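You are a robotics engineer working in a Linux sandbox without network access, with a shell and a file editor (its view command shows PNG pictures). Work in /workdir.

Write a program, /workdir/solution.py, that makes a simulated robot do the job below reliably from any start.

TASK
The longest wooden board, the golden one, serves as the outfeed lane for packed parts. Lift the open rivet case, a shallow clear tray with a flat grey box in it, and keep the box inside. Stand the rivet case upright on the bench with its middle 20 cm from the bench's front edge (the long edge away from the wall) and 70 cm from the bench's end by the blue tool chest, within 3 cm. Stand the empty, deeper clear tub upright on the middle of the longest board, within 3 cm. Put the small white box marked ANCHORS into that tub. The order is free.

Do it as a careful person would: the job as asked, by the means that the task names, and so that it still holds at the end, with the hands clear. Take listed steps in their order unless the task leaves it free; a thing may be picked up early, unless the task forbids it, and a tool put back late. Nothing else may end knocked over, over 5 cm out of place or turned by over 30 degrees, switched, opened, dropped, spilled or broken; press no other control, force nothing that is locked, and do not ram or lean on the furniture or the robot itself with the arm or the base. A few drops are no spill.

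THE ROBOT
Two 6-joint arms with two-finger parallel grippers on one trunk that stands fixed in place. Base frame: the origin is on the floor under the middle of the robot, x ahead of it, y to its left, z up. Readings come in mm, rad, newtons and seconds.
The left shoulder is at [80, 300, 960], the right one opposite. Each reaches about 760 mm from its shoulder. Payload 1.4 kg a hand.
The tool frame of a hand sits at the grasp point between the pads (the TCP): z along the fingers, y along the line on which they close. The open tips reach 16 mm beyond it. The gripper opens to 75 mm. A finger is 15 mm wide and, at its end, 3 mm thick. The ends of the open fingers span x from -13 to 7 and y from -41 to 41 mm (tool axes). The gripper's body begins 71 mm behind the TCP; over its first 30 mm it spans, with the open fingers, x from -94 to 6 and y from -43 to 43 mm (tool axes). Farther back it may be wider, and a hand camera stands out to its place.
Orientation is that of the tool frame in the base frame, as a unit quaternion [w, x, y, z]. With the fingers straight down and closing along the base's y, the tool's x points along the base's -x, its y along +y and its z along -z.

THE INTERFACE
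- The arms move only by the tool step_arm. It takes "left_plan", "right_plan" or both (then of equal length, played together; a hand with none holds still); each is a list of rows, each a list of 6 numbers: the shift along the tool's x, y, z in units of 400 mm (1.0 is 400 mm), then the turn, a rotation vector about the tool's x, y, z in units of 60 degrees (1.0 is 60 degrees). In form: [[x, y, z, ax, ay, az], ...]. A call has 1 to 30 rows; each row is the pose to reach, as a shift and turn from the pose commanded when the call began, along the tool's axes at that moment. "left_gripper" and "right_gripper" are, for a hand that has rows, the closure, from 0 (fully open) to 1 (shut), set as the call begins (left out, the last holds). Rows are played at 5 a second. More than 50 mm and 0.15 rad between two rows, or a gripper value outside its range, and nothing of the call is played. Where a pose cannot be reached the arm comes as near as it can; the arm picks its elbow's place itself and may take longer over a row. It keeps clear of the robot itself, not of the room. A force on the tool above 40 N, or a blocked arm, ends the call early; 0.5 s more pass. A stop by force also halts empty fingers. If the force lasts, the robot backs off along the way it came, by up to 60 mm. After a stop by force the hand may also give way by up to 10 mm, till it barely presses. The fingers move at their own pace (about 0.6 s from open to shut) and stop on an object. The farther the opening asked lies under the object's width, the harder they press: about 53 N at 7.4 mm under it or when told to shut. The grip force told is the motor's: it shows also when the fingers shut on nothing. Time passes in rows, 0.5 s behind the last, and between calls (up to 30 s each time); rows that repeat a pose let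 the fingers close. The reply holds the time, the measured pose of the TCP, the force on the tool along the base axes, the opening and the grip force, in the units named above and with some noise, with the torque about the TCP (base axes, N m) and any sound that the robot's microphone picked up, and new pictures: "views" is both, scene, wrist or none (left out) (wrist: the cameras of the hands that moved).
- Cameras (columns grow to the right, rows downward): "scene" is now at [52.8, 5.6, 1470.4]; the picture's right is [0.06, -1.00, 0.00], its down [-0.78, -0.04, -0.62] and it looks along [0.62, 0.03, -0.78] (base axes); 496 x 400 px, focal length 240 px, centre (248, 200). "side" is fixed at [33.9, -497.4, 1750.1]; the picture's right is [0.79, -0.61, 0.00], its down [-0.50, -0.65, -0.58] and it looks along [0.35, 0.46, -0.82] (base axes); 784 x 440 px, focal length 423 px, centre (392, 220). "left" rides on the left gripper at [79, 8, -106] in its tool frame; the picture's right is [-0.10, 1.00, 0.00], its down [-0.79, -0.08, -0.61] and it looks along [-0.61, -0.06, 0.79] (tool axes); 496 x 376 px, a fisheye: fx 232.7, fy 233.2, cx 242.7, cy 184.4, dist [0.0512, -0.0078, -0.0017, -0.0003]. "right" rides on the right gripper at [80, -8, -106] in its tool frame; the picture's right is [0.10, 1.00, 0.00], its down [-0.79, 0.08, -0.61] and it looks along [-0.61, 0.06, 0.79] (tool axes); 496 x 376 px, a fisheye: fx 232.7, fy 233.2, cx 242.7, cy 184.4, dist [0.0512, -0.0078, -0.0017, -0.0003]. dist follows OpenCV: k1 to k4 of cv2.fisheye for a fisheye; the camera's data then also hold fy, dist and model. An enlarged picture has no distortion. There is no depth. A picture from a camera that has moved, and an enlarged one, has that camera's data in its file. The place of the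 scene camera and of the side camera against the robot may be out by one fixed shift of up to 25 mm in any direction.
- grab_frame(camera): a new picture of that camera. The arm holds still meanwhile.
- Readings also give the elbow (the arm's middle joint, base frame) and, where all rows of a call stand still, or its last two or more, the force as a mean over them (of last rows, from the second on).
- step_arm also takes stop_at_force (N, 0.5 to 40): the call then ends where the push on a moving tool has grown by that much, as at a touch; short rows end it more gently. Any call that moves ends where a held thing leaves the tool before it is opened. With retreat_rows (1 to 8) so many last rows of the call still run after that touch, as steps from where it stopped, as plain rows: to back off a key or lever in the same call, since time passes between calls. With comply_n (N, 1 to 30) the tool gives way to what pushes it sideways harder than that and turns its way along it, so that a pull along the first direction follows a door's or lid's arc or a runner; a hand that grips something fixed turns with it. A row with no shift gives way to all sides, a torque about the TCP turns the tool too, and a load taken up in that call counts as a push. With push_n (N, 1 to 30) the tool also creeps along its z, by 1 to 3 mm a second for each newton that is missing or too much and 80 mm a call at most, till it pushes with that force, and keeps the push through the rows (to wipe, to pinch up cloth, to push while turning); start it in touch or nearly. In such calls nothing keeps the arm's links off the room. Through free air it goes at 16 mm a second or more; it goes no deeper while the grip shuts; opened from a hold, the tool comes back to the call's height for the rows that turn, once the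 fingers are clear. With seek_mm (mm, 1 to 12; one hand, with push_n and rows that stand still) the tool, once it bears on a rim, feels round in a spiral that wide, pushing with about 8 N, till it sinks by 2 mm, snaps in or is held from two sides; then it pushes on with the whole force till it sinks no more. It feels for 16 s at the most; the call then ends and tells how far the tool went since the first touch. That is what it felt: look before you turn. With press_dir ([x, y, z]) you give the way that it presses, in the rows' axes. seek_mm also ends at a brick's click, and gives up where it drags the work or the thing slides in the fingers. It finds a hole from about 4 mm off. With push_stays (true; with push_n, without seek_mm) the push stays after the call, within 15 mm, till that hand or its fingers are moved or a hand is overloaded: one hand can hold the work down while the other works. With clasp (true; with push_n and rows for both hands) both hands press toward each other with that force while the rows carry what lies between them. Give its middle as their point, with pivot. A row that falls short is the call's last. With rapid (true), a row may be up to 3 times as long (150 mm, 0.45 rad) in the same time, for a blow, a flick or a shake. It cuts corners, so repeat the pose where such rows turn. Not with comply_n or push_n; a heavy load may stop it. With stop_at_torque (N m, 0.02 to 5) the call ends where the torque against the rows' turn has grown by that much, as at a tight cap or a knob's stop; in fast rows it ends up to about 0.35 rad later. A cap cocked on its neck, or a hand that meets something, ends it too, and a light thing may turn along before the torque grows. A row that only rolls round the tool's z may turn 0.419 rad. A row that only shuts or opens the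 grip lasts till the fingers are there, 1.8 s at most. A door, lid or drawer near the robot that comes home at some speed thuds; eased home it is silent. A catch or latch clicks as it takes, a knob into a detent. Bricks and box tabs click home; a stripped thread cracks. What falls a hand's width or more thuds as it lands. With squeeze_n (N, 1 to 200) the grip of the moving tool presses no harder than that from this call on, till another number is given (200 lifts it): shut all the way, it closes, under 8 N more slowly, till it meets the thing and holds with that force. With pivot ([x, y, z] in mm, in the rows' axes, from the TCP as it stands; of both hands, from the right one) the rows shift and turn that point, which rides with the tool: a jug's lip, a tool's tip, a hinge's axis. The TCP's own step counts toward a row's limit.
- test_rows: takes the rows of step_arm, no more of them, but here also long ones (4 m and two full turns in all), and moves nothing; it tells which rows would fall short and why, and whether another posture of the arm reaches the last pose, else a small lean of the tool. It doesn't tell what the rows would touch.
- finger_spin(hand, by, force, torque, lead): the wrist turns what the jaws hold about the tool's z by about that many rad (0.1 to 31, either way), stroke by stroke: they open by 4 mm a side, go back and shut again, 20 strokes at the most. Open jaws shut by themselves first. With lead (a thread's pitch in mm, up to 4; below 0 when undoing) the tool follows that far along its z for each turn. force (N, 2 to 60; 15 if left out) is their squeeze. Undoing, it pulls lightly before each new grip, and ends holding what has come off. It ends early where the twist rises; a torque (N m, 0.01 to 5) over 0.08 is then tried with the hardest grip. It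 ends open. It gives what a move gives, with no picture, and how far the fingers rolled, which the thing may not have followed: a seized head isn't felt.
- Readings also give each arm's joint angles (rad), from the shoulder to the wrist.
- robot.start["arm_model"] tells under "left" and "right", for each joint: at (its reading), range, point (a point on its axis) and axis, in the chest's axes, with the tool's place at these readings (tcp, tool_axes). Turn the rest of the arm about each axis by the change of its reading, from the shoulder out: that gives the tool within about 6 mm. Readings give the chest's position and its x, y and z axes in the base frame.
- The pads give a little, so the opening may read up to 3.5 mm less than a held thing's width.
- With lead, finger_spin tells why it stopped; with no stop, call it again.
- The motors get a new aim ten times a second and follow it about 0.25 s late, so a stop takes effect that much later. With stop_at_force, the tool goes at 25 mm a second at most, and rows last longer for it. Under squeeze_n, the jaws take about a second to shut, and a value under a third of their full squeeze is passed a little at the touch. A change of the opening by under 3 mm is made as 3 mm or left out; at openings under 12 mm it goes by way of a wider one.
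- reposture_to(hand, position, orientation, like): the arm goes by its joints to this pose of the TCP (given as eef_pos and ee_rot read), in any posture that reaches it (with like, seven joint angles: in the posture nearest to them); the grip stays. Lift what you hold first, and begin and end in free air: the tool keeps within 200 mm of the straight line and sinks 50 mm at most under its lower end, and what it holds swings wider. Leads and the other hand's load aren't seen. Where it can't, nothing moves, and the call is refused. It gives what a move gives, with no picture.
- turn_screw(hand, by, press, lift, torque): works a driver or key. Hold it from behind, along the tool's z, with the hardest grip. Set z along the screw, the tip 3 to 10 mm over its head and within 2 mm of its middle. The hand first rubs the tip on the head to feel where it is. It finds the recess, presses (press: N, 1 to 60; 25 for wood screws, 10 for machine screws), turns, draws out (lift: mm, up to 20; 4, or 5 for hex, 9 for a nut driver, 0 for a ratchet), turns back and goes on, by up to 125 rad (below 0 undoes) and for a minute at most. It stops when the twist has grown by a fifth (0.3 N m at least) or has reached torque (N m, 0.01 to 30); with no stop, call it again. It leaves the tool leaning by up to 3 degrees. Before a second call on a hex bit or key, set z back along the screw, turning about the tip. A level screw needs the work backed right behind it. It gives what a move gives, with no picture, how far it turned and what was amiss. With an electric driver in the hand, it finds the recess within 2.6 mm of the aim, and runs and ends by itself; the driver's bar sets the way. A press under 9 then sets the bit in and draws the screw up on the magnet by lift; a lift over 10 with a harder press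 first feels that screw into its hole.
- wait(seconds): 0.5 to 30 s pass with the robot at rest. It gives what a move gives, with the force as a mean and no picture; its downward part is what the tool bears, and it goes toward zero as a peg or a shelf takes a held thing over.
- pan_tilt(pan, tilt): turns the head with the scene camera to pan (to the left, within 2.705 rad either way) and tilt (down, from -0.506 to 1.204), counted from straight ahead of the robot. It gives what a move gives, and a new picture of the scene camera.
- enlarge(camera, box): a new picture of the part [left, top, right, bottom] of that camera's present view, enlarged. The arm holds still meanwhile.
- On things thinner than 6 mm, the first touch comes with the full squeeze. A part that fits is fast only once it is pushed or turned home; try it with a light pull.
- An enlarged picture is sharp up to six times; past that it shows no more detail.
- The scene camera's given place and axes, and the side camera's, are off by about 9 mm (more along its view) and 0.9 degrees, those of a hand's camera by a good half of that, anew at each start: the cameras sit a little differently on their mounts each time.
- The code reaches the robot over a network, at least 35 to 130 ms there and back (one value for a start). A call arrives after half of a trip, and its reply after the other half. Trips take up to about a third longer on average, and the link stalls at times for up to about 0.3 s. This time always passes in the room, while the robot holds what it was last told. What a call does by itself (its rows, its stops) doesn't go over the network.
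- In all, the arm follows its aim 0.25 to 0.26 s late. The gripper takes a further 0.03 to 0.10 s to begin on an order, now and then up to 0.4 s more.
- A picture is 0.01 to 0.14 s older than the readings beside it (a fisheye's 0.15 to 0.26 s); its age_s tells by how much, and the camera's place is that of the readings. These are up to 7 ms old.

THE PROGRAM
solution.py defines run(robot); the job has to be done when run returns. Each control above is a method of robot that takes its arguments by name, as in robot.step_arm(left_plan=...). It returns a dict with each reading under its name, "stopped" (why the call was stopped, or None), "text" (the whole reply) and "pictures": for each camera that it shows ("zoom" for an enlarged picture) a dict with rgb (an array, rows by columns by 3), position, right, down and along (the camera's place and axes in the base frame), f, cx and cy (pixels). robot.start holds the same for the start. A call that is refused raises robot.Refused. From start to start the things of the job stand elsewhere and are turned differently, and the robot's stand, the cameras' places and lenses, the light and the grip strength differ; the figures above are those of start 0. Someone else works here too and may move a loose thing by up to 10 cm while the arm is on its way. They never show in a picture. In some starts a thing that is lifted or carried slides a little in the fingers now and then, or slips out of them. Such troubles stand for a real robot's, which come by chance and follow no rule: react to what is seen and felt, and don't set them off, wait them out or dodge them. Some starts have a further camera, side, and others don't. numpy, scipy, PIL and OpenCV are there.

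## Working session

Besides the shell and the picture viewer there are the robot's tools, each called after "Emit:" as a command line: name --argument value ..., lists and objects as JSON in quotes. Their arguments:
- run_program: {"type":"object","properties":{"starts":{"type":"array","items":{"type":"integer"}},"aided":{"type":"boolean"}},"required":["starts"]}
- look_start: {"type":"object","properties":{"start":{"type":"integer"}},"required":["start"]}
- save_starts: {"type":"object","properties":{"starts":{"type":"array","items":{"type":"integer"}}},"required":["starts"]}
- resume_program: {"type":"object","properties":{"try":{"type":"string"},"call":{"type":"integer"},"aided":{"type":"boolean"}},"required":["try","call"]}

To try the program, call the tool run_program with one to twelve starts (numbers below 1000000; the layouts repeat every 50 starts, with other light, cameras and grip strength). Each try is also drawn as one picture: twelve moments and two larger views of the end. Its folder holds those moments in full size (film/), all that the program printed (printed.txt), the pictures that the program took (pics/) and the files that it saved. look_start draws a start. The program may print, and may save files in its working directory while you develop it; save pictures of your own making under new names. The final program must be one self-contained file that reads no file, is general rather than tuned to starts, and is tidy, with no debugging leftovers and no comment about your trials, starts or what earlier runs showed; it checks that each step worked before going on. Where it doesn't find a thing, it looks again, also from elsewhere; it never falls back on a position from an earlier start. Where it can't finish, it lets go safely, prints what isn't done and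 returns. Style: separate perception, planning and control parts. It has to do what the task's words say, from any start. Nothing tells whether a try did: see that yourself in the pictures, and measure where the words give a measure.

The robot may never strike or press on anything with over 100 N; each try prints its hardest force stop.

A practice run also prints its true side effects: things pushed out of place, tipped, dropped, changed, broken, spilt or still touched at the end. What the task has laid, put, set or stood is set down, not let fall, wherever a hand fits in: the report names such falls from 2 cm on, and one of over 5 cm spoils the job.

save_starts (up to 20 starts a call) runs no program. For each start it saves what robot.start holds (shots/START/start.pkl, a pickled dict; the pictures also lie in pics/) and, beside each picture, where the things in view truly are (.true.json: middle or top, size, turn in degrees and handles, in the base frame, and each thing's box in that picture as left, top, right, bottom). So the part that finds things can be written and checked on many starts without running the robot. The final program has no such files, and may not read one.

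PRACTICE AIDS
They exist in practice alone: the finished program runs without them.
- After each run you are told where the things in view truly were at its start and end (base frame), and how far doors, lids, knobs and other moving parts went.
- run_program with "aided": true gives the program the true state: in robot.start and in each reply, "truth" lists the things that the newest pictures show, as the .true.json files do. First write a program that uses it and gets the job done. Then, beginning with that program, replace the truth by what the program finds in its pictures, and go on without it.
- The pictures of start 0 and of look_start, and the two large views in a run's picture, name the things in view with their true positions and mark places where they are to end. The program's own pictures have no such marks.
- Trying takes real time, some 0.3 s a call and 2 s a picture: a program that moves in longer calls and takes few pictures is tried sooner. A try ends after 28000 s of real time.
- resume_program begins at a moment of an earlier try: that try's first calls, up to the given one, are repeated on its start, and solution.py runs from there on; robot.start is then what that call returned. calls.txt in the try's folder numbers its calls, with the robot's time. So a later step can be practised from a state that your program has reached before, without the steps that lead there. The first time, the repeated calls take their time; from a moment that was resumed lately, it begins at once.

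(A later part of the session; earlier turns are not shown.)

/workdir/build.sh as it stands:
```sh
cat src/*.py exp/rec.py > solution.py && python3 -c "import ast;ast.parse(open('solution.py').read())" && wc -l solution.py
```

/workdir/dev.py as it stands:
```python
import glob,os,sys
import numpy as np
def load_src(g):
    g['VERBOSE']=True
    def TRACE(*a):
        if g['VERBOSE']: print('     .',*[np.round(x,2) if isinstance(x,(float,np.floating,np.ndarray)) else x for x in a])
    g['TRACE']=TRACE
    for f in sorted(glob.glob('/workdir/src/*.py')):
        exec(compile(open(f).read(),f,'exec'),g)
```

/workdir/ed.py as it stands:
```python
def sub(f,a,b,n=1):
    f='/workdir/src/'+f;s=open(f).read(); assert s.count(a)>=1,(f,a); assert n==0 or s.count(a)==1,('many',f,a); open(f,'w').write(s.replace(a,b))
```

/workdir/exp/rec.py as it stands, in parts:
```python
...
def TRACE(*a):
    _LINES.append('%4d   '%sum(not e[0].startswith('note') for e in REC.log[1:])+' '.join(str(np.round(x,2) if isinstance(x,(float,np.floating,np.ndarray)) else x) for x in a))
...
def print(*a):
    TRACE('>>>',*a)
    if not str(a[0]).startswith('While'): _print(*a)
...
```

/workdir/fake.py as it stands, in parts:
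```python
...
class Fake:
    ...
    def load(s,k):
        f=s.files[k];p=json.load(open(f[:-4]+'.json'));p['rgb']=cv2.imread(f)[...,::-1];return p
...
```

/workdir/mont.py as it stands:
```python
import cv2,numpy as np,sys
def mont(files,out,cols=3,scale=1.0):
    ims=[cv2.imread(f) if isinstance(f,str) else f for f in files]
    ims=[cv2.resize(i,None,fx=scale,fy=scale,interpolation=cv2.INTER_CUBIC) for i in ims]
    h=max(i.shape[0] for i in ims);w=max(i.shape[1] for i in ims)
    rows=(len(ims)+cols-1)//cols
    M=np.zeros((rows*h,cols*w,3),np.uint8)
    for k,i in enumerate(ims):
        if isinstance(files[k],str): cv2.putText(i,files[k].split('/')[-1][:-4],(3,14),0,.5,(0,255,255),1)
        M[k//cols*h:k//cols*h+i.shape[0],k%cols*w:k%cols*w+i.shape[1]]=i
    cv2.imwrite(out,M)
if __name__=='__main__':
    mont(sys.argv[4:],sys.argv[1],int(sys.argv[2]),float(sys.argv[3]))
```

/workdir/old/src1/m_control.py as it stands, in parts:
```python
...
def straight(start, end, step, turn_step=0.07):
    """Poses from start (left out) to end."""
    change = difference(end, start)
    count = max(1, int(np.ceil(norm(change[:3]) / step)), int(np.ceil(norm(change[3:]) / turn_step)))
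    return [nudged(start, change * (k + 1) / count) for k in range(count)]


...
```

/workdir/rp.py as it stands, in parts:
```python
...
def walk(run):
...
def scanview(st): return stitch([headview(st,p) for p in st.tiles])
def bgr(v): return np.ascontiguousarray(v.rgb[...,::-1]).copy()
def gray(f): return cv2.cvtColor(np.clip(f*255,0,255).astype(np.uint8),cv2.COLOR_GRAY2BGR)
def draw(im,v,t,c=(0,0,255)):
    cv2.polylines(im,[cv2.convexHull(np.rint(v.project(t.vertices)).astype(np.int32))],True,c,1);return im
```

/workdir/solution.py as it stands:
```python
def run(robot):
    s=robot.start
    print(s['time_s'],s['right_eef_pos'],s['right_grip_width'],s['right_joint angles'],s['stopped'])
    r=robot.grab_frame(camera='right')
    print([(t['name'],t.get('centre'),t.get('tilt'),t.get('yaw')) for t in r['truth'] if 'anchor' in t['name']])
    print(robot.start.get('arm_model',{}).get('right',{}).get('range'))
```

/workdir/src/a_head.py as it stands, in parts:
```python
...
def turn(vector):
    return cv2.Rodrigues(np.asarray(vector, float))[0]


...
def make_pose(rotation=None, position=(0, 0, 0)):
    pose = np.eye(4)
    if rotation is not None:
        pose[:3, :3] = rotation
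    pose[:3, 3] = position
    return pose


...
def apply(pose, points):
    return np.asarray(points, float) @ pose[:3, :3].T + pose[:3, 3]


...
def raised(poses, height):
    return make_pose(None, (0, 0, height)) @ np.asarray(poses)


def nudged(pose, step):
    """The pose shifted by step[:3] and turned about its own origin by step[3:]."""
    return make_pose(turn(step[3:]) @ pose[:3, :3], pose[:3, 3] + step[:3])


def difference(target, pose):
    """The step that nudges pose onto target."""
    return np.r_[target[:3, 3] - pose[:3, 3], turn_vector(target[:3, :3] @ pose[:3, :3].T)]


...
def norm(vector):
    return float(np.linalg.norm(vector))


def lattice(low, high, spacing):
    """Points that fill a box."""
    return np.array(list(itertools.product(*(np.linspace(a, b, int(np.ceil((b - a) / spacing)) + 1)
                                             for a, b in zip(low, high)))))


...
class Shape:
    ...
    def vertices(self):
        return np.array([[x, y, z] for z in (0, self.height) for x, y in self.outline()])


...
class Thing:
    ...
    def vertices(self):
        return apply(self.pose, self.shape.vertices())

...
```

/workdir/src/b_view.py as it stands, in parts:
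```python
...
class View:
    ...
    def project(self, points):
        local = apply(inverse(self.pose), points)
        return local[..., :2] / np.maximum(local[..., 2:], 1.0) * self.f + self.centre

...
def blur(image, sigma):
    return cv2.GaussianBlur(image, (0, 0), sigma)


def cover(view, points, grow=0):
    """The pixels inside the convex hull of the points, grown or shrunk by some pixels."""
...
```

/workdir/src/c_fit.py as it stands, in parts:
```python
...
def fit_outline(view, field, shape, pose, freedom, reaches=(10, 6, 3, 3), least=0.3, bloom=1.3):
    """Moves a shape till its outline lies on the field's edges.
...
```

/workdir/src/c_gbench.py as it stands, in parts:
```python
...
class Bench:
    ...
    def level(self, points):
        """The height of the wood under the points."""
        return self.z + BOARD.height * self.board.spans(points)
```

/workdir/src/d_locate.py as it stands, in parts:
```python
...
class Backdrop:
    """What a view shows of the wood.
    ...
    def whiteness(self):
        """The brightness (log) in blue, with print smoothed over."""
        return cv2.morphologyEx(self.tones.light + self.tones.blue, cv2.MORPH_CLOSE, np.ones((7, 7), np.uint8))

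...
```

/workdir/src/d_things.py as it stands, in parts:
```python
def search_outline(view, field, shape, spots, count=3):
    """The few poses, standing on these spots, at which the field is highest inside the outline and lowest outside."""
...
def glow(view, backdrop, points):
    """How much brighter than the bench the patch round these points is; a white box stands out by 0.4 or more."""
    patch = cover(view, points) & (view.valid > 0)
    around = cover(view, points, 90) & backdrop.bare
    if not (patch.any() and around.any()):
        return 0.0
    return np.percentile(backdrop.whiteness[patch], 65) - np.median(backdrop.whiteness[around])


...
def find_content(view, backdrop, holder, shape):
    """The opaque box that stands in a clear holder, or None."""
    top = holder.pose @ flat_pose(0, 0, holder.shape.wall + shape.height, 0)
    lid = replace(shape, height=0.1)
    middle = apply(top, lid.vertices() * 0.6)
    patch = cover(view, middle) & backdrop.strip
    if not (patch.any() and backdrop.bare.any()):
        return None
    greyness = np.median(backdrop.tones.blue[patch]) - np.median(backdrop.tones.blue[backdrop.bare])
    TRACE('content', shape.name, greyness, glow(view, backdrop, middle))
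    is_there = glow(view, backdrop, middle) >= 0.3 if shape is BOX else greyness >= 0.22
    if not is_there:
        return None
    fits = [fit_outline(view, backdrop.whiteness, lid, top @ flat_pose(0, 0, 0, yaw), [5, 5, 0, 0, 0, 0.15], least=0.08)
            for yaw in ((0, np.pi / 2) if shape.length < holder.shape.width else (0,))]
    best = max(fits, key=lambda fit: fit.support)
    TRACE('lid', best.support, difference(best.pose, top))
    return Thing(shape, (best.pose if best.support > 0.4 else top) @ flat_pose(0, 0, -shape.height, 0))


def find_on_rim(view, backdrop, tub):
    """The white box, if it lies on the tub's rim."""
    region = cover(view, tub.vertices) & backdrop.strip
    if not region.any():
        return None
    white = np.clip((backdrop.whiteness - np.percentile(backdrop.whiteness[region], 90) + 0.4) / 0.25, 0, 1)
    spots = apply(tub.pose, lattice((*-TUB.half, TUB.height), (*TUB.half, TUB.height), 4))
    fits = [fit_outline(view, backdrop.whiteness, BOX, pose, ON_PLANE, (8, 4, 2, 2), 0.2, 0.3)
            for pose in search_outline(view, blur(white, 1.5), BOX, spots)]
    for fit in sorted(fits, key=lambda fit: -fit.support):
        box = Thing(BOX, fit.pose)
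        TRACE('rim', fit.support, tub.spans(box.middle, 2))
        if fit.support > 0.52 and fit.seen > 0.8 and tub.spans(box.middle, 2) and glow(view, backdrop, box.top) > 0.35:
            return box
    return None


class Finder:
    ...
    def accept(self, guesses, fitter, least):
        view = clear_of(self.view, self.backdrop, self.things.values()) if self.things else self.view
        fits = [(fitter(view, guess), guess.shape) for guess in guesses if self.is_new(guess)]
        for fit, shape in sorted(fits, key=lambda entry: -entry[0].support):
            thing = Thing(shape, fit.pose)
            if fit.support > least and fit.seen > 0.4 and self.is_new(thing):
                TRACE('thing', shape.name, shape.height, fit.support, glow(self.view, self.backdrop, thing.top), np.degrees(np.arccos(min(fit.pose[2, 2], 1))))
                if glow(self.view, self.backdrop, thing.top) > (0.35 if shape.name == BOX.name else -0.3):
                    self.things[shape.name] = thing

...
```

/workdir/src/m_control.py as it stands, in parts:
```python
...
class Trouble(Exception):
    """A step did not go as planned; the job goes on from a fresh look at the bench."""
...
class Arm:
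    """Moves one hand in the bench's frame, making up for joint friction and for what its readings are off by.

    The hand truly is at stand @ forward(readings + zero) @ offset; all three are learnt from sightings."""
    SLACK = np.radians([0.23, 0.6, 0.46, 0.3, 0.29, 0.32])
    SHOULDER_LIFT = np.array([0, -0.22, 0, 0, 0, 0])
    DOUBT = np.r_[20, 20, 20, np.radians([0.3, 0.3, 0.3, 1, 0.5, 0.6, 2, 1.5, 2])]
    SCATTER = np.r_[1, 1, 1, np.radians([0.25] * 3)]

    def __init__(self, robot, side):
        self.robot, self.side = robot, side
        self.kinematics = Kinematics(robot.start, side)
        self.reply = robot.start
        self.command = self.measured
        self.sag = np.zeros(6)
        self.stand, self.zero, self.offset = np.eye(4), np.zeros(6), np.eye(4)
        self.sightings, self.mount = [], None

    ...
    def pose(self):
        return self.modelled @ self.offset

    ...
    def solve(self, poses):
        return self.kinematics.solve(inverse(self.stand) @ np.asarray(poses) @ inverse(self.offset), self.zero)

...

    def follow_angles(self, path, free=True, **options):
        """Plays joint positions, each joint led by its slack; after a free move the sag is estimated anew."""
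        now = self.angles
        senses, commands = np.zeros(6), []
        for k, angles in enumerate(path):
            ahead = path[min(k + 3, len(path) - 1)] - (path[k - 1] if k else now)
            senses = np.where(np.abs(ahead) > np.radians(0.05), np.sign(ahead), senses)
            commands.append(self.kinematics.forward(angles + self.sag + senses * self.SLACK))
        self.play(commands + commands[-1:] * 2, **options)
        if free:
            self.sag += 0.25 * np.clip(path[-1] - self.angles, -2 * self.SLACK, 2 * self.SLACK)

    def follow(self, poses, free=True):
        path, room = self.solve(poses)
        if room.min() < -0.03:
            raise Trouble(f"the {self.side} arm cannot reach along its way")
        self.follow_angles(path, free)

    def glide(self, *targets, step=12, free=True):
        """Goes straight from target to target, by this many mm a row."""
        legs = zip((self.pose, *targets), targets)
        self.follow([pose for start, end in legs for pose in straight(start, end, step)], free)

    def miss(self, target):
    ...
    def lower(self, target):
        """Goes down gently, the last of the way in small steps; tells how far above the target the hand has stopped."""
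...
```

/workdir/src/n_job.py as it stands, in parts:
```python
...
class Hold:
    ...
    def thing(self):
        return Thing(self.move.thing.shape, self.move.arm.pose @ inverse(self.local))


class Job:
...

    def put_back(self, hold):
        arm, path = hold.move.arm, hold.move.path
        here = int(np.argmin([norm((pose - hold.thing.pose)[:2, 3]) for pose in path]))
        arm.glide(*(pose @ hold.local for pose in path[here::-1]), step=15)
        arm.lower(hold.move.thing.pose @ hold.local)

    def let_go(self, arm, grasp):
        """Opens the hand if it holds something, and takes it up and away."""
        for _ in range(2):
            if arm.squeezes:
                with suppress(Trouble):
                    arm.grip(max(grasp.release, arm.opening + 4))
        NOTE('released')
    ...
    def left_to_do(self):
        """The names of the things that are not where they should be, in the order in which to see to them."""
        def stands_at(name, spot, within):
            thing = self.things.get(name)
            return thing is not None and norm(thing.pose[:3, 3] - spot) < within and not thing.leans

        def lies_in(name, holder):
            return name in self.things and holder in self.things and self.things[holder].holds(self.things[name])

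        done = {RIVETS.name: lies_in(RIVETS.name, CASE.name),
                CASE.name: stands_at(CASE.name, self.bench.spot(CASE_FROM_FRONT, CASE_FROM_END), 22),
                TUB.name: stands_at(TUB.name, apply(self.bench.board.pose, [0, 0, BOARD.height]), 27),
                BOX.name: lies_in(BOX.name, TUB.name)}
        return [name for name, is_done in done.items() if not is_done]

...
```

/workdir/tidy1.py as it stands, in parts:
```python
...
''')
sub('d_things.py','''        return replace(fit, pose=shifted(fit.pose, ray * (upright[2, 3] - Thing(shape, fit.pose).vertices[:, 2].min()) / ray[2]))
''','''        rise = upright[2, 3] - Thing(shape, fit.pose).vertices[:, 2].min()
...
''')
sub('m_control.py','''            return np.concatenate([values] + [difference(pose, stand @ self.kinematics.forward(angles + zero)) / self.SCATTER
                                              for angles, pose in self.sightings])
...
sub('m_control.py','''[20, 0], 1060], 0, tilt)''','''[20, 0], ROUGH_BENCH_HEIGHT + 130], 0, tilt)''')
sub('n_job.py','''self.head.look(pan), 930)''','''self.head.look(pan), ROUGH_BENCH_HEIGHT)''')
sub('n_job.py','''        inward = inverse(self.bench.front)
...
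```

```bash
cd /workdir && python3 - <<'EOF'
from ed import sub
sub('m_control.py','''    def follow(self, poses, free=True):
        path, room = self.solve(poses)
        if room.min() < -0.03:
            raise Trouble(f"the {self.side} arm cannot reach along its way")
        self.follow_angles(path, free)
''','''    def angles_for(self, pose):
        """Joint readings for a pose; where that is just out of reach, the hand leans as little as it takes."""
        angles, room = self.solve(pose @ [make_pose(turn([0, lean, 0])) for lean in self.LEANS])
        best = np.argmin(np.abs(self.LEANS) + 4 * np.maximum(-room, 0) + (room < -0.03))
        if room[best] < -0.03:
            raise Trouble(f"the {self.side} arm cannot reach along its way")
        if abs(self.LEANS[best]) > 0.005: TRACE('leaned', self.LEANS[best])
        return angles[best]
''')
sub('m_control.py','''        self.follow([pose for start, end in legs for pose in straight(start, end, step)], free)
''','''        self.follow([self.angles_for(pose) for start, end in legs for pose in straight(start, end, step)], free)
''')
sub('m_control.py','follow_angles','follow',0)
sub('m_control.py','''    SCATTER = np.r_[1, 1, 1, np.radians([0.25] * 3)]
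''','''    SCATTER = np.r_[1, 1, 1, np.radians([0.25] * 3)]
    LEANS = np.linspace(-0.2, 0.2, 81)
''')
sub('n_job.py','''    def put_back(self, hold):
        arm, path = hold.move.arm, hold.move.path
        here = int(np.argmin([norm((pose - hold.thing.pose)[:2, 3]) for pose in path]))
        arm.glide(*(pose @ hold.local for pose in path[here::-1]), step=15)
        arm.lower(hold.move.thing.pose @ hold.local)
''','''    def put_back(self, hold):
        """Returns the load to where it was taken from or, if that fails, lowers it till it rests on something."""
        arm, path = hold.move.arm, hold.move.path
        here = int(np.argmin([norm((pose - hold.thing.pose)[:2, 3]) for pose in path]))
        try:
            arm.glide(*(pose @ hold.local for pose in path[here::-1]), step=15)
            arm.lower(hold.move.thing.pose @ hold.local)
        except Trouble:
            height = hold.thing.vertices[:, 2].min() - self.bench.level(hold.thing.middle)
            if arm.squeezes and height > 10:
                arm.lower(raised(arm.pose, -height))
''')
EOF
grep -n "follow(" src/*.py; OMP_NUM_THREADS=1 timeout 550 python3 fake.py 015_start23 016_start23 140 2>&1 | head -30
```

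```text
src/m_control.py:142:    def follow(self, path, free=True, **options):
src/m_control.py:166:        self.follow([self.angles_for(pose) for start, end in legs for pose in straight(start, end, step)], free)
src/m_control.py:200:        self.follow(path, **options)
>>> rivet case left 1.1
>>> tub right 2.3
>>> box of anchors right 1.7
140_zoom.png
     . locate 0 37
     . look [-0.18  0.02  0.01  0.02 -0.05 -0.01]
     . sight 0.99 0.66 [-0.42  1.26  0.    0.    0.    0.21]
     . leaned -0.03
     . settled [ 1.25  0.79 -3.73]
     . lower 0 [ 0.23  0.71 -7.94]
     . released 59.0 -0.91
     . board 0.84 [-0.07 -0.02  0.    0.    0.    0.  ]
     . thing tub 52 0.99 0.59 0.0
     . thing rivet case 25 0.98 0.23 0.0
     . rim 0.36 True
     . rim 0.32 True
     . rim 0.25 True
     . content box of anchors 0.28 0.75
     . lid 0.88 [ 1.18  0.68  0.    0.    0.   -0.02]
     . content box of rivets 0.33 0.24
     . lid 0.78 [-2.08 -1.09  0.    0.    0.    0.01]
```

```bash
cd /workdir && cat > exp/e_reach.py <<'EOF'

_carry=Job.carry
_state={'n':0}
def _carry2(self,hold):
    m=hold.move
    if m.thing.shape.name==BOX.name and TUB.name not in self.left_to_do() and _state['n']<1 and norm((m.goal-self.things[TUB.name].pose)[:2,3])<5 and self.bench.board.pose[1,3]<-150:
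        _state['n']+=1
        d=np.random.default_rng(int(abs(self.bench.board.pose[1,3]*10))).uniform(15,50)
        path=[p for p in m.path if norm((p-m.goal)[:2,3])>d]
        a,b=path[-1],m.path[len(path)];da,db=(norm((p-m.goal)[:2,3]) for p in (a,b))
        m.path=path+[nudged(a,difference(b,a)*(da-d)/(da-db))]
        _carry(self,hold)
        m.path=[raised(p,900) for p in m.path]
        TRACE('>>> stuck at %.0f'%d)
        raise Trouble('forced')
    if self.bench.board.pose[1,3]>-150: m.path=m.path[:1]+list(raised(m.path[1:],28))
    _carry(self,hold)
Job.carry=_carry2
EOF
cat src/*.py exp/e_reach.py exp/rec.py > solution.py
```

```text
(no output)
```

Emit:
run_program --starts '[5,7,23,24,15,17,26]' --aided true

```text
start 5: the program ran to its end; ended at 427 s after 249 calls; force stops 0; side effects: none; picture: runs/018_start5/film.png
truly, at the start (base frame, mm): rivet case middle [690.0, -40.0, 950.0], turned -90.0 degrees; bench wing top top [970.0, 230.0, 920.0], turned -90.0 degrees; wall anchor tub middle [540.0, -106.0, 946.0], turned 124.0 degrees; oak sign board middle [690.0, -80.0, 929.0], turned -90.0 degrees; box of anchors middle [546.0, 53.0, 940.0], turned -160.0 degrees; box of rivets middle [690.0, -40.0, 950.0], turned -90.0 degrees; sanding block middle [835.0, 355.0, 935.0], turned -18.0 degrees
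truly, at the end (base frame, mm): rivet case middle [679.0, 163.0, 932.0], turned -100.0 degrees; bench wing top top [970.0, 230.0, 920.0], turned -90.0 degrees; wall anchor tub middle [686.0, -80.0, 964.0], turned -171.0 degrees; oak sign board middle [690.0, -80.0, 929.0], turned -90.0 degrees; box of anchors middle [684.0, -81.0, 962.0], turned -172.0 degrees
All is in place.

start 7: the program ran to its end; ended at 314 s after 186 calls; force stops 0; side effects: none; picture: runs/018_start7/film.png
truly, at the start (base frame, mm): rivet case middle [590.0, -40.0, 950.0], turned -90.0 degrees; bench wing top top [870.0, 230.0, 920.0], turned -90.0 degrees; wall anchor tub middle [429.0, -138.0, 946.0], turned -151.0 degrees; oak sign board middle [590.0, -80.0, 929.0], turned -90.0 degrees; box of anchors middle [423.0, 44.0, 940.0], turned 126.0 degrees; box of rivets middle [590.0, -40.0, 950.0], turned -90.0 degrees; sanding block middle [735.0, 355.0, 935.0], turned -18.0 degrees; walnut blank middle [740.0, 195.0, 929.0], turned -84.0 degrees
truly, at the end (base frame, mm): rivet case middle [585.0, 160.0, 932.0], turned -101.0 degrees; bench wing top top [870.0, 230.0, 920.0], turned -90.0 degrees; wall anchor tub middle [597.0, -82.0, 964.0], turned 159.0 degrees; oak sign board middle [590.0, -80.0, 929.0], turned -90.0 degrees; box of anchors middle [595.0, -81.0, 962.0], turned 160.0 degrees
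All is in place.

start 23: the program ran to its end; ended at 243 s after 147 calls; force stops 0; side effects: none; picture: runs/018_start23/film.png
truly, at the start (base frame, mm): rivet case middle [540.0, 10.0, 950.0], turned -90.0 degrees; bench wing top top [820.0, 280.0, 920.0], turned -90.0 degrees; wall anchor tub middle [404.0, -94.0, 946.0], turned 67.0 degrees; oak sign board middle [540.0, -30.0, 929.0], turned -90.0 degrees; box of anchors middle [397.0, 157.0, 940.0], turned 74.0 degrees; box of rivets middle [540.0, 10.0, 950.0], turned -90.0 degrees; walnut blank middle [690.0, 245.0, 929.0], turned -84.0 degrees; sanding block middle [685.0, 405.0, 935.0], turned -18.0 degrees; sponge middle [675.0, 515.0, 936.0]
truly, at the end (base frame, mm): rivet case middle [536.0, 218.0, 932.0], turned -100.0 degrees; bench wing top top [820.0, 280.0, 920.0], turned -90.0 degrees; wall anchor tub middle [544.0, -29.0, 964.0], turned 50.0 degrees; oak sign board middle [540.0, -30.0, 929.0], turned -90.0 degrees; box of anchors middle [544.0, -29.0, 962.0], turned 49.0 degrees
All is in place.

start 24: the program ran to its end; ended at 302 s after 186 calls; force stops 0; side effects: none; picture: runs/018_start24/film.png
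truly, at the start (base frame, mm): rivet case middle [640.0, 10.0, 950.0], turned -90.0 degrees; bench wing top top [920.0, 280.0, 920.0], turned -90.0 degrees; wall anchor tub middle [492.0, -81.0, 946.0], turned -143.0 degrees; oak sign board middle [640.0, -30.0, 929.0], turned -90.0 degrees; box of anchors middle [489.0, 132.0, 940.0], turned 112.0 degrees; box of rivets middle [640.0, 10.0, 950.0], turned -90.0 degrees
truly, at the end (base frame, mm): rivet case middle [639.0, 211.0, 932.0], turned -91.0 degrees; bench wing top top [920.0, 280.0, 920.0], turned -90.0 degrees; wall anchor tub middle [649.0, -25.0, 964.0], turned -131.0 degrees; oak sign board middle [640.0, -30.0, 929.0], turned -90.0 degrees; box of anchors middle [651.0, -26.0, 962.0], turned 51.0 degrees
All is in place.

start 15: the program ran to its end; ended at 295 s after 170 calls; force stops 0; side effects: none; picture: runs/018_start15/film.png
truly, at the start (base frame, mm): rivet case middle [590.0, -140.0, 950.0], turned -90.0 degrees; bench wing top top [870.0, 130.0, 920.0], turned -90.0 degrees; wall anchor tub middle [446.0, -227.0, 946.0], turned -155.0 degrees; oak sign board middle [590.0, -180.0, 929.0], turned -90.0 degrees; box of anchors middle [421.0, 24.0, 940.0], turned 81.0 degrees; box of rivets middle [590.0, -140.0, 950.0], turned -90.0 degrees; sponge middle [725.0, 365.0, 936.0]; sanding block middle [735.0, 255.0, 935.0], turned -18.0 degrees; rubber stamp middle [700.0, 475.0, 959.0], turned -78.0 degrees
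truly, at the end (base frame, mm): rivet case middle [577.0, 64.0, 932.0], turned -51.0 degrees; bench wing top top [870.0, 130.0, 920.0], turned -90.0 degrees; wall anchor tub middle [597.0, -185.0, 964.0], turned -163.0 degrees; oak sign board middle [590.0, -180.0, 929.0], turned -90.0 degrees; box of anchors middle [596.0, -185.0, 970.0], turned 16.0 degrees
All is in place.

start 17: the program ran to its end; ended at 293 s after 178 calls; force stops 0; side effects: none; picture: runs/018_start17/film.png
truly, at the start (base frame, mm): rivet case middle [590.0, -140.0, 950.0], turned -90.0 degrees; bench wing top top [870.0, 130.0, 920.0], turned -90.0 degrees; wall anchor tub middle [437.0, -243.0, 946.0], turned 96.0 degrees; oak sign board middle [590.0, -180.0, 929.0], turned -90.0 degrees; box of anchors middle [437.0, 9.0, 940.0], turned -99.0 degrees; box of rivets middle [590.0, -140.0, 950.0], turned -90.0 degrees; sponge middle [725.0, 365.0, 936.0]; rubber stamp middle [700.0, 475.0, 959.0], turned -78.0 degrees; sanding block middle [735.0, 255.0, 935.0], turned -18.0 degrees
truly, at the end (base frame, mm): rivet case middle [586.0, 66.0, 932.0], turned -39.0 degrees; bench wing top top [870.0, 130.0, 920.0], turned -90.0 degrees; wall anchor tub middle [596.0, -178.0, 964.0], turned 89.0 degrees; oak sign board middle [590.0, -180.0, 929.0], turned -90.0 degrees; box of anchors middle [591.0, -179.0, 962.0], turned -91.0 degrees
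All is in place.

start 26: the program ran to its end; ended at 219 s after 133 calls; force stops 0; side effects: none; picture: runs/018_start26/film.png
truly, at the start (base frame, mm): rivet case middle [590.0, -140.0, 950.0], turned -90.0 degrees; bench wing top top [870.0, 130.0, 920.0], turned -90.0 degrees; wall anchor tub middle [452.0, -235.0, 946.0], turned -98.0 degrees; oak sign board middle [590.0, -180.0, 929.0], turned -90.0 degrees; box of anchors middle [414.0, -27.0, 940.0], turned 5.0 degrees; box of rivets middle [590.0, -140.0, 950.0], turned -90.0 degrees; sponge middle [725.0, 365.0, 936.0]; sanding block middle [735.0, 255.0, 935.0], turned -18.0 degrees; rubber stamp middle [700.0, 475.0, 959.0], turned -78.0 degrees; pine blank middle [750.0, -270.0, 929.0], turned -87.0 degrees
truly, at the end (base frame, mm): rivet case middle [579.0, 44.0, 932.0], turned -44.0 degrees; bench wing top top [870.0, 130.0, 920.0], turned -90.0 degrees; wall anchor tub middle [594.0, -178.0, 964.0], turned -91.0 degrees; oak sign board middle [590.0, -180.0, 929.0], turned -90.0 degrees; box of anchors middle [576.0, -157.0, 1010.0], turned -80.0 degrees
All is in place.
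```

```bash
cd /workdir && OMP_NUM_THREADS=1 python3 rep.py 018; for d in runs/018*; do echo $d $(grep leaned $d/trace.txt | awk '{print $3}' | sort -n | sed -n '1p;$p' | tr '\n' ' ') $(grep -c leaned $d/trace.txt); done; tail -25 runs/018_start26/trace.txt | cut -c1-120; tail -16 runs/018_start15/trace.txt | cut -c1-120
```

```text
018_start5 case 7 tub 4 box 2/-2 | | box r t48 w56 c26.8 | riv r t57 w70 c22.3 [71]slid9/9° [73]unseen [76]unseen [79]unseen [82]unseen | riv l t48 w70 c6.0 | tub r t42 w4 c11.5 | tub r t60 w4 c6.4 [186]unseen [189]unseen [192]unseen | box r t66 w56 c4.0 [235]drop12.84 | All is in place.
018_start7 case 0 tub 7 box 2/-2 | | riv l t54 w70 c7.4 [46]unseen [49]unseen [52]unseen [55]unseen [58]unseen | riv l t36 w70 c0.7 | tub r t51 w4 c4.1 | box l t66 w56 c4.2 [171]MOVED tub 6 [172]drop14.77 | All is in place.
018_start15 case 9 tub 9 box 1/6 | | riv r t45 w70 c4.9 | tub r t42 w4 c1.9 | box r t48 w56 c1.9 | stuck at 39 | !box: forced. [124]MOVED tub 7 [126]MOVED box 45 [135]TILT box 90 | box r t51 w40 c2.4 [157]drop0.06 [170]TILT box 90 | All is in place.
018_start17 case 6 tub 6 box 5/-2 | | riv r t45 w70 c4.2 | tub r t39 w4 c2.5 | box r t48 w66 c2.1 | stuck at 48 | !box: forced. | box r t57 w66 c2.7 [144]sight0.0 [147]sight0.0 [155]unseen [165]drop13.61 | All is in place.
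018_start23 case 8 tub 4 box 0/-2 | | riv l t42 w70 c1.1 | tub r t45 w4 c2.3 | box r t51 w56 c1.7 [134]drop17.5 | All is in place.
018_start24 case 4 tub 10 box 2/-2 | | riv l t54 w70 c7.8 [44]unseen [47]unseen [50]unseen [53]unseen [56]unseen | riv l t42 w70 c1.0 | tub r t57 w4 c5.6 [126]slid6/1° | box l t66 w66 c6.8 [172]drop15.73 | All is in place.
018_start26 case 17 tub 4 box 28/46 | | riv r t45 w70 c4.4 [50]slid11/2° | !case: stopped in row 12 (right hand): the held thing left the tool. | tub r t42 w4 c2.6 | box r t48 w66 c2.9 | stuck at 30 | !box: forced. [121]MOVED tub 5 | All is in place.
runs/018_start15 -0.18 -0.01 5
runs/018_start17 -0.18 -0.04 4
runs/018_start23 0
runs/018_start24 0
runs/018_start26 -0.16 -0.01 9
runs/018_start5 -0.18 -0.01 46
runs/018_start7 -0.01 -0.01 1
 116   look [-0.77 -0.12  0.55  0.03 -0.18  0.04]
 116   print 0.96 0.1 0
 116   in hand [ 0. -0. -0.  0.  0.  0.]
 119   locate 0 61
 119   look [-0.34  1.38 -1.33  0.03 -0.05  0.19]
 119   print 0.96 0.1 -3
 119   in hand [ 1.69  0.37 -3.27 -0.02 -3.42 -0.01]
 120   >>> stuck at 30
 120   >>> While moving the box of anchors: forced.
 120   leaned -0.04
 120   leaned -0.08
 120   leaned -0.12
 120   leaned -0.16
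 121   lower 3 [ 7.39  0.11 50.73]
 133   board 0.83 [0.03 0.01 0.   0.   0.   0.  ]
 133   thing rivet case 25 1.0 0.23 0.0
 133   thing tub 52 0.96 0.35 0.0
 133   rim 0.7 True
 133   rim 0.34 True
 133   rim 0.29 True
 133   content box of anchors 0.29 0.37
 133   lid 0.27 [-6.96 -2.36  0.    0.    0.    0.2 ]
 133   content box of rivets 0.33 0.25
 133   lid 1.0 [2.58 6.87 0.   0.   0.   0.02]
 133   >>> All is in place.
 155   locate 0 35
 155   look [-0.04 -0.35 -0.22  0.06 -0.11  0.03]
 155   sight 0.95 0.69 [ 0.47 -0.4   0.    0.    0.   -0.08]
 155   settled [-1.89  1.07 -4.36]
 156   lower 3 [-1.76  0.28  0.57]
 157   released 42.9 0.06
 170   board 0.85 [ 0.05  0.03  0.    0.    0.   -0.  ]
 170   thing tub 52 1.0 0.46 0.0
 170   thing rivet case 25 0.97 0.22 0.0
 170   rim 0.24 True
 170   rim 0.19 True
 170   content box of anchors 0.3 0.45
 170   lid 0.47 [0.03 1.85 0.   0.   0.   1.55]
 170   content box of rivets 0.34 0.25
 170   lid 0.99 [-2.01 -0.87  0.    0.    0.   -0.  ]
 170   >>> All is in place.
```

```bash
cd /workdir && cat > t38.py <<'EOF'
from rp import *
import rp
for st in walk('018_start26'):
    if st.tag=='note:survey': v=scanview(st);B=st.bench;th=dict(st.things)
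tub=th[TUB.name]
bd=Backdrop.of(v,B,[])
region = cover(v, tub.vertices) & bd.strip
white = np.clip((bd.whiteness - np.percentile(bd.whiteness[region], 90) + 0.4) / 0.25, 0, 1)
spots = apply(tub.pose, lattice((*-TUB.half, TUB.height), (*TUB.half, TUB.height), 4))
im=bgr(v)
for pose in search_outline(v, blur(white, 1.5), BOX, spots):
    fit=fit_outline(v, bd.whiteness, BOX, pose, ON_PLANE, (8, 4, 2, 2), 0.2, 0.3);box=Thing(BOX,fit.pose)
    print(fit.support,fit.seen,glow(v,bd,box.top),box.middle)
    if fit.support>0.5: draw(im,v,box)
c=np.rint(v.project(tub.middle)).astype(int);sl=np.s_[max(c[1]-150,0):c[1]+130,c[0]-150:c[0]+150]
cv2.imwrite('view/pm.png',cv2.resize(np.hstack([im[sl],gray(v.valid*1.0)[sl],gray(bd.strip*1.0)[sl]]),None,fx=1.3,fy=1.3))
EOF
OMP_NUM_THREADS=1 python3 t38.py
```

```text
0.7019230769230769 1.0 0.34954834 [ 563.73 -142.17 1009.65]
0.29292929292929293 1.0 0.3419423 [ 568.21 -148.9  1009.65]
0.3431372549019608 1.0 0.35253 [ 559.08 -147.62 1009.65]
```

View /workdir/view/pm.png

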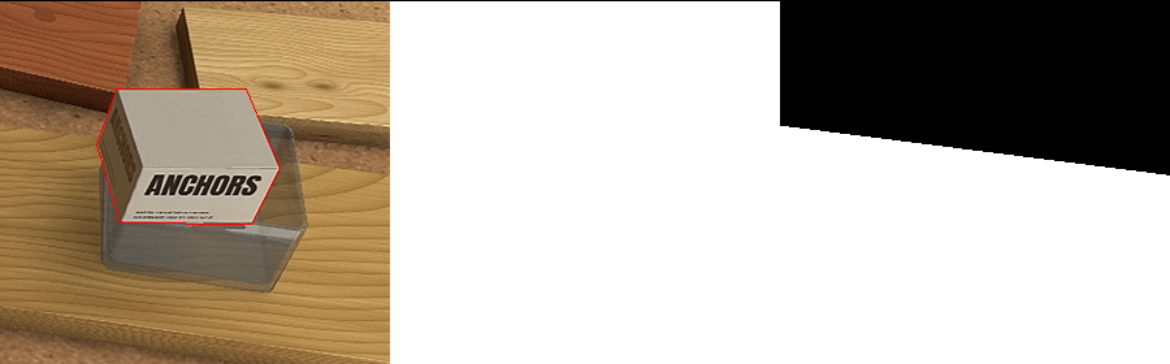

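```bash
cd /workdir && python3 - <<'EOF'
import glob,re,collections,numpy as np
for d in sorted(glob.glob('runs/01[2-8]*/trace.txt')):
    g=collections.defaultdict(list)
    for l in open(d):
        w=l.split()
        if len(w)>3 and w[1]=='thing': g[' '.join(w[2:-4])[:3]].append(float(w[-2]))
        if len(w)>3 and w[1]=='content' and 'anchors' in l: g['in'].append(float(w[-1]))
        if len(w)>3 and w[1]=='content' and 'rivets' in l: g['rivgrey'].append(float(w[-2]))
    print(d.split('/')[1],' '.join(f'{k} {min(v):.2f}..{max(v):.2f}' for k,v in sorted(g.items())))
EOF
```

```text
012_start1 box 0.52..0.58 in 0.38..0.38 riv 0.19..0.25 rivgrey 0.32..0.33 tub -0.13..0.36
012_start13 box 0.52..0.57 in 0.45..0.45 riv 0.17..0.28 rivgrey 0.32..0.33 tub -0.14..0.29
012_start16 box 0.50..0.61 in 0.40..0.40 riv 0.19..0.33 rivgrey 0.33..0.34 tub -0.00..0.35
012_start19 box 0.45..0.57 in 0.78..0.78 riv 0.18..0.32 rivgrey 0.32..0.32 tub -0.02..0.71
012_start8 box 0.50..0.57 in 0.59..0.59 riv 0.17..0.33 rivgrey 0.32..0.32 tub -0.11..0.50
012_start9 box 0.52..0.57 in 0.43..0.43 riv 0.14..0.31 rivgrey 0.33..0.34 tub -0.11..0.40
013_start0 box -0.64..0.56 in 0.72..0.72 riv 0.23..0.32 rivgrey 0.33..0.34 tub -0.00..0.63
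013_start10 box 0.57..0.59 in 0.71..0.71 riv 0.23..0.35 rivgrey 0.34..0.34 tub 0.01..0.42
013_start12 box 0.48..0.54 in 0.36..0.36 riv 0.19..0.23 rivgrey 0.33..0.33 tub 0.00..0.34
013_start14 box 0.57..0.58 in 0.58..0.58 riv 0.22..0.26 rivgrey 0.32..0.32 tub -0.05..0.36
013_start15 box 0.57..0.57 in 0.43..0.43 riv 0.22..0.28 rivgrey 0.33..0.33 tub -0.07..0.50
013_start17 box 0.57..0.58 in 0.38..0.38 riv 0.23..0.27 rivgrey 0.33..0.33 tub -0.05..0.36
013_start2 box 0.55..0.56 in 0.62..0.62 riv 0.22..0.33 rivgrey 0.33..0.33 tub -0.17..0.38
013_start3 box 0.58..0.61 in 0.40..0.40 riv 0.19..0.29 rivgrey 0.33..0.34 tub -0.05..0.48
013_start5 box 0.58..0.61 in 0.43..0.43 riv 0.22..0.29 rivgrey 0.33..0.34 tub -0.10..0.50
013_start7 box 0.57..0.57 in 0.40..0.40 riv 0.17..0.26 rivgrey 0.33..0.33 tub -0.12..0.34
014_start0 box -0.64..0.59 in 0.61..0.75 riv 0.24..0.31 rivgrey 0.33..0.34 tub -0.01..0.64
014_start15 box 0.54..0.57 in 0.39..0.65 riv 0.22..0.28 rivgrey 0.33..0.34 tub -0.11..0.53
014_start4 box 0.59..0.63 in 0.39..0.64 riv 0.20..0.33 rivgrey 0.33..0.34 tub -0.07..0.52
014_start6 box 0.54..0.60 in 0.37..0.59 riv 0.21..0.27 rivgrey 0.33..0.34 tub -0.14..0.48
016_start23 box 0.57..0.58 in 0.74..0.74 riv 0.23..0.28 rivgrey 0.32..0.33 tub -0.03..0.59
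018_start15 box 0.56..0.81 in 0.45..0.45 riv 0.22..0.28 rivgrey 0.33..0.34 tub -0.07..0.46
018_start17 box 0.57..0.58 in 0.36..0.36 riv 0.22..0.27 rivgrey 0.33..0.33 tub -0.03..0.36
018_start23 box 0.57..0.58 in 0.73..0.73 riv 0.23..0.29 rivgrey 0.32..0.32 tub -0.04..0.58
018_start24 box 0.58..0.58 in 0.44..0.44 riv 0.17..0.26 rivgrey 0.33..0.34 tub -0.14..0.39
018_start26 box 0.55..0.56 in 0.37..0.37 riv 0.23..0.26 rivgrey 0.33..0.33 tub -0.20..0.35
018_start5 box 0.49..0.59 in 0.46..0.46 riv 0.19..0.25 rivgrey 0.33..0.34 tub -0.03..0.46
018_start7 box 0.56..0.57 in 0.37..0.37 riv 0.17..0.26 rivgrey 0.33..0.33 tub -0.12..0.34
```

```bash
cd /workdir && python3 - <<'EOF'
import glob
out=[];rims=[]
for d in sorted(glob.glob('runs/01[2-8]*/trace.txt')):
    L=open(d).read().split('\n')
    for i,(a,b) in enumerate(zip(L,L[1:])):
        if 'content box of anchors' in a and ' lid ' in b:
            out.append((float(b.split()[2]),d.split('/')[1],a.split()[0],max([float(x.split()[2]) for x in L[i-4:i] if ' rim ' in x and 'True' in x] or [0])))
print(sorted(out)[:14]);print(len(out),sorted(o[3] for o in out)[::-1][:12])
EOF
python3 - <<'EOF'
import pickle
D=pickle.load(open('/workdir/tilts.pkl','rb')) if 0 else None
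EOF
cat t27.py
```

```text
[(0.21, '012_start13', '235', 0.34), (0.27, '018_start26', '133', 0.7), (0.47, '018_start15', '170', 0.24), (0.49, '014_start15', '299', 0.3), (0.57, '012_start19', '271', 0.34), (0.57, '013_start10', '166', 0.31), (0.58, '018_start17', '178', 0.22), (0.71, '013_start12', '214', 0.32), (0.72, '014_start0', '339', 0.36), (0.72, '014_start4', '276', 0.36), (0.73, '013_start0', '143', 0.36), (0.74, '012_start16', '289', 0.4), (0.74, '013_start15', '146', 0.34), (0.74, '013_start2', '210', 0.36)]
36 [0.7, 0.44, 0.41, 0.4, 0.39, 0.39, 0.39, 0.38, 0.38, 0.37, 0.36, 0.36]
from rp import *
import glob,os,pickle
NM={CASE.name:'rivet case',TUB.name:'wall anchor tub',BOX.name:'box of anchors'}
out=pickle.load(open('tilts.pkl','rb')) if os.path.exists('tilts.pkl') else {}
ims=[]
for d in sorted(glob.glob('runs/%s*'%sys.argv[1])):
    run=os.path.basename(d);last=None;first=None
    for st in walk(run):
        if st.tag=='pan_tilt' and first is not None and first and last is None: pass
        if st.tag=='note:survey':
            pass
        if st.tag=='pan_tilt':
            if first and tiles and abs(pan-0.2)<1e-6 and len(tiles)>4: keep=tiles
            pan=st.e[1]['pan'];tiles=[];first=True
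        if st.tag=='enlarge' and st.e[1]['camera']=='scene':
            tiles.append(st.pic)
            if abs(pan-0.2)<1e-6: keep=tiles;tr=dict(st.truth)
        if st.tag=='note:survey':
            v=stitch([headview(st,p) for p in keep])
            out[run,st.n]=(v,st.bench.front,st.bench.board.pose,{k:dict(tr[n]) for k,n in NM.items()},dict(st.truth['oak sign board']));last=v,st.things,st.bench
    if last:
        v,things,b=last;im=bgr(v)
        for t in things.values(): draw(im,v,t)
        c=np.rint(v.project(b.board.pose[:3,3]+[-50,0,0])).astype(int);ims.append(im[max(c[1]-200,0):c[1]+200,max(c[0]-340,0):c[0]+340])
pickle.dump(out,open('tilts.pkl','wb'))
mont(ims,'view/pm.png',2,1.0)
```

```bash
cd /workdir && python3 - <<'EOF'
from ed import sub
sub('d_things.py','a white box stands out by 0.4 or more.','a white box stands out by 0.35 or more.')
sub('d_things.py','glow(view, backdrop, middle) >= 0.3 if shape is BOX else greyness >= 0.22','glow(view, backdrop, middle) > 0.2 if shape is BOX else greyness > 0.22')
sub('d_things.py','glow(view, backdrop, box.top) > 0.35:','glow(view, backdrop, box.top) > 0.2:')
sub('d_things.py','(0.35 if shape.name == BOX.name else -0.3)','(0.28 if shape.name == BOX.name else -0.4)')
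sub('n_job.py','''        def stands_at(name, spot, within):
            thing = self.things.get(name)
            return thing is not None and norm(thing.pose[:3, 3] - spot) < within and not thing.leans
''','''        def stands_at(name, spot, in_depth, along):
            if name not in self.things or self.things[name].leans:
                return False
            miss = (self.things[name].pose[:3, 3] - spot) @ self.bench.front[:3, :3]
            return norm(miss / [in_depth, along, in_depth]) < 1
''')
sub('n_job.py','CASE_FROM_END), 22),','CASE_FROM_END), 22, 15),')
sub('n_job.py','BOARD.height]), 27),','BOARD.height]), 26, 22),')
EOF
OMP_NUM_THREADS=1 timeout 200 python3 t27.py 018; OMP_NUM_THREADS=1 timeout 370 python3 t29.py 018 | tail -22
```

```text
('018_start15', 170)  box e8 tilt 0/90 h40 4.6s
('018_start17', 178)  box e7 tilt 0/0 h40 4.3s
('018_start7', 17)  box e5 tilt 0/0 h40 4.2s
('018_start7', 74)  riv e6 tilt 0/0 h25 box e5 tilt 0/0 h40 4.3s
('018_start7', 110)  box e5 tilt 0/0 h40 4.1s
35 2.109133622167457 4.058983768735613 4.972894668579102
content box of anchors 6 [[28, 29, 29, 30], [36, 36, 45, 73]]
content box of rivets 35 [[32, 33, 33, 34], [18, 24, 26, 46]]
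thing rivet case 35 [[95, 97, 99, 100], [17, 22, 24, 29]]
thing tub 35 [[84, 88, 94, 100], [-20, -8, -3, 58]]
thing box of anchors 27 [[85, 93, 100, 100], [49, 50, 57, 81]]
rim [0.85, 0.7, 0.34, 0.34, 0.32, 0.31, 0.3, 0.29, 0.28, 0.27, 0.24, 0.22]
```

```bash
cd /workdir && OMP_NUM_THREADS=1 timeout 570 python3 t29.py 010 011 012 | tail -22
```

```text
('011_start13', 136)  box e9 tilt 0/90 h40 4.4s
('011_start17', 152)  box e12 tilt 0/90 h40 3.8s
('011_start18', 214)  box e15 tilt 0/90 h40 4.6s
('010_start10', 166)  riv e5 tilt 0/0 h25 tub e2 tilt 18/14 h52 4.7s
('010_start10', 200)  riv e5 tilt 0/0 h25 4.2s
('010_start10', 231)  riv e5 tilt 0/0 h25 4.9s
('010_start10', 367)  riv e5 tilt 0/0 h25 box e6 tilt 0/0 h40 4.2s
('010_start13', 132)  tub e5 tilt 18/13 h52 5.6s
('010_start7', 17)  box e5 tilt 0/0 h40 4.3s
('010_start7', 59)  box e5 tilt 0/0 h40 4.5s
('010_start7', 103)  riv e5 tilt 0/0 h25 box e5 tilt 0/0 h40 4.0s
('010_start7', 135)  box e5 tilt 0/0 h40 3.9s
('010_start7', 163)  box e5 tilt 0/0 h40 3.8s
('010_start7', 198)  box e5 tilt 0/0 h40 4.3s
('010_start7', 261)  box e5 tilt 0/0 h40 4.1s
86 2.077558855256859 4.42373455402463 6.023817777633667
content box of anchors 8 [[16, 23, 29, 30], [37, 38, 60, 72]]
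content box of rivets 86 [[31, 32, 33, 34], [20, 23, 27, 47]]
thing rivet case 86 [[75, 85, 99, 100], [18, 20, 24, 35]]
thing tub 86 [[79, 84, 95, 100], [-16, -12, 0, 74]]
thing box of anchors 74 [[71, 86, 100, 100], [47, 52, 57, 71]]
rim [0.78, 0.71, 0.71, 0.58, 0.41, 0.41, 0.35, 0.35, 0.33, 0.32, 0.31, 0.28]
```

```bash
cd /workdir && cp -r src old/src5 && bash build.sh
```

```text
1925 solution.py
```

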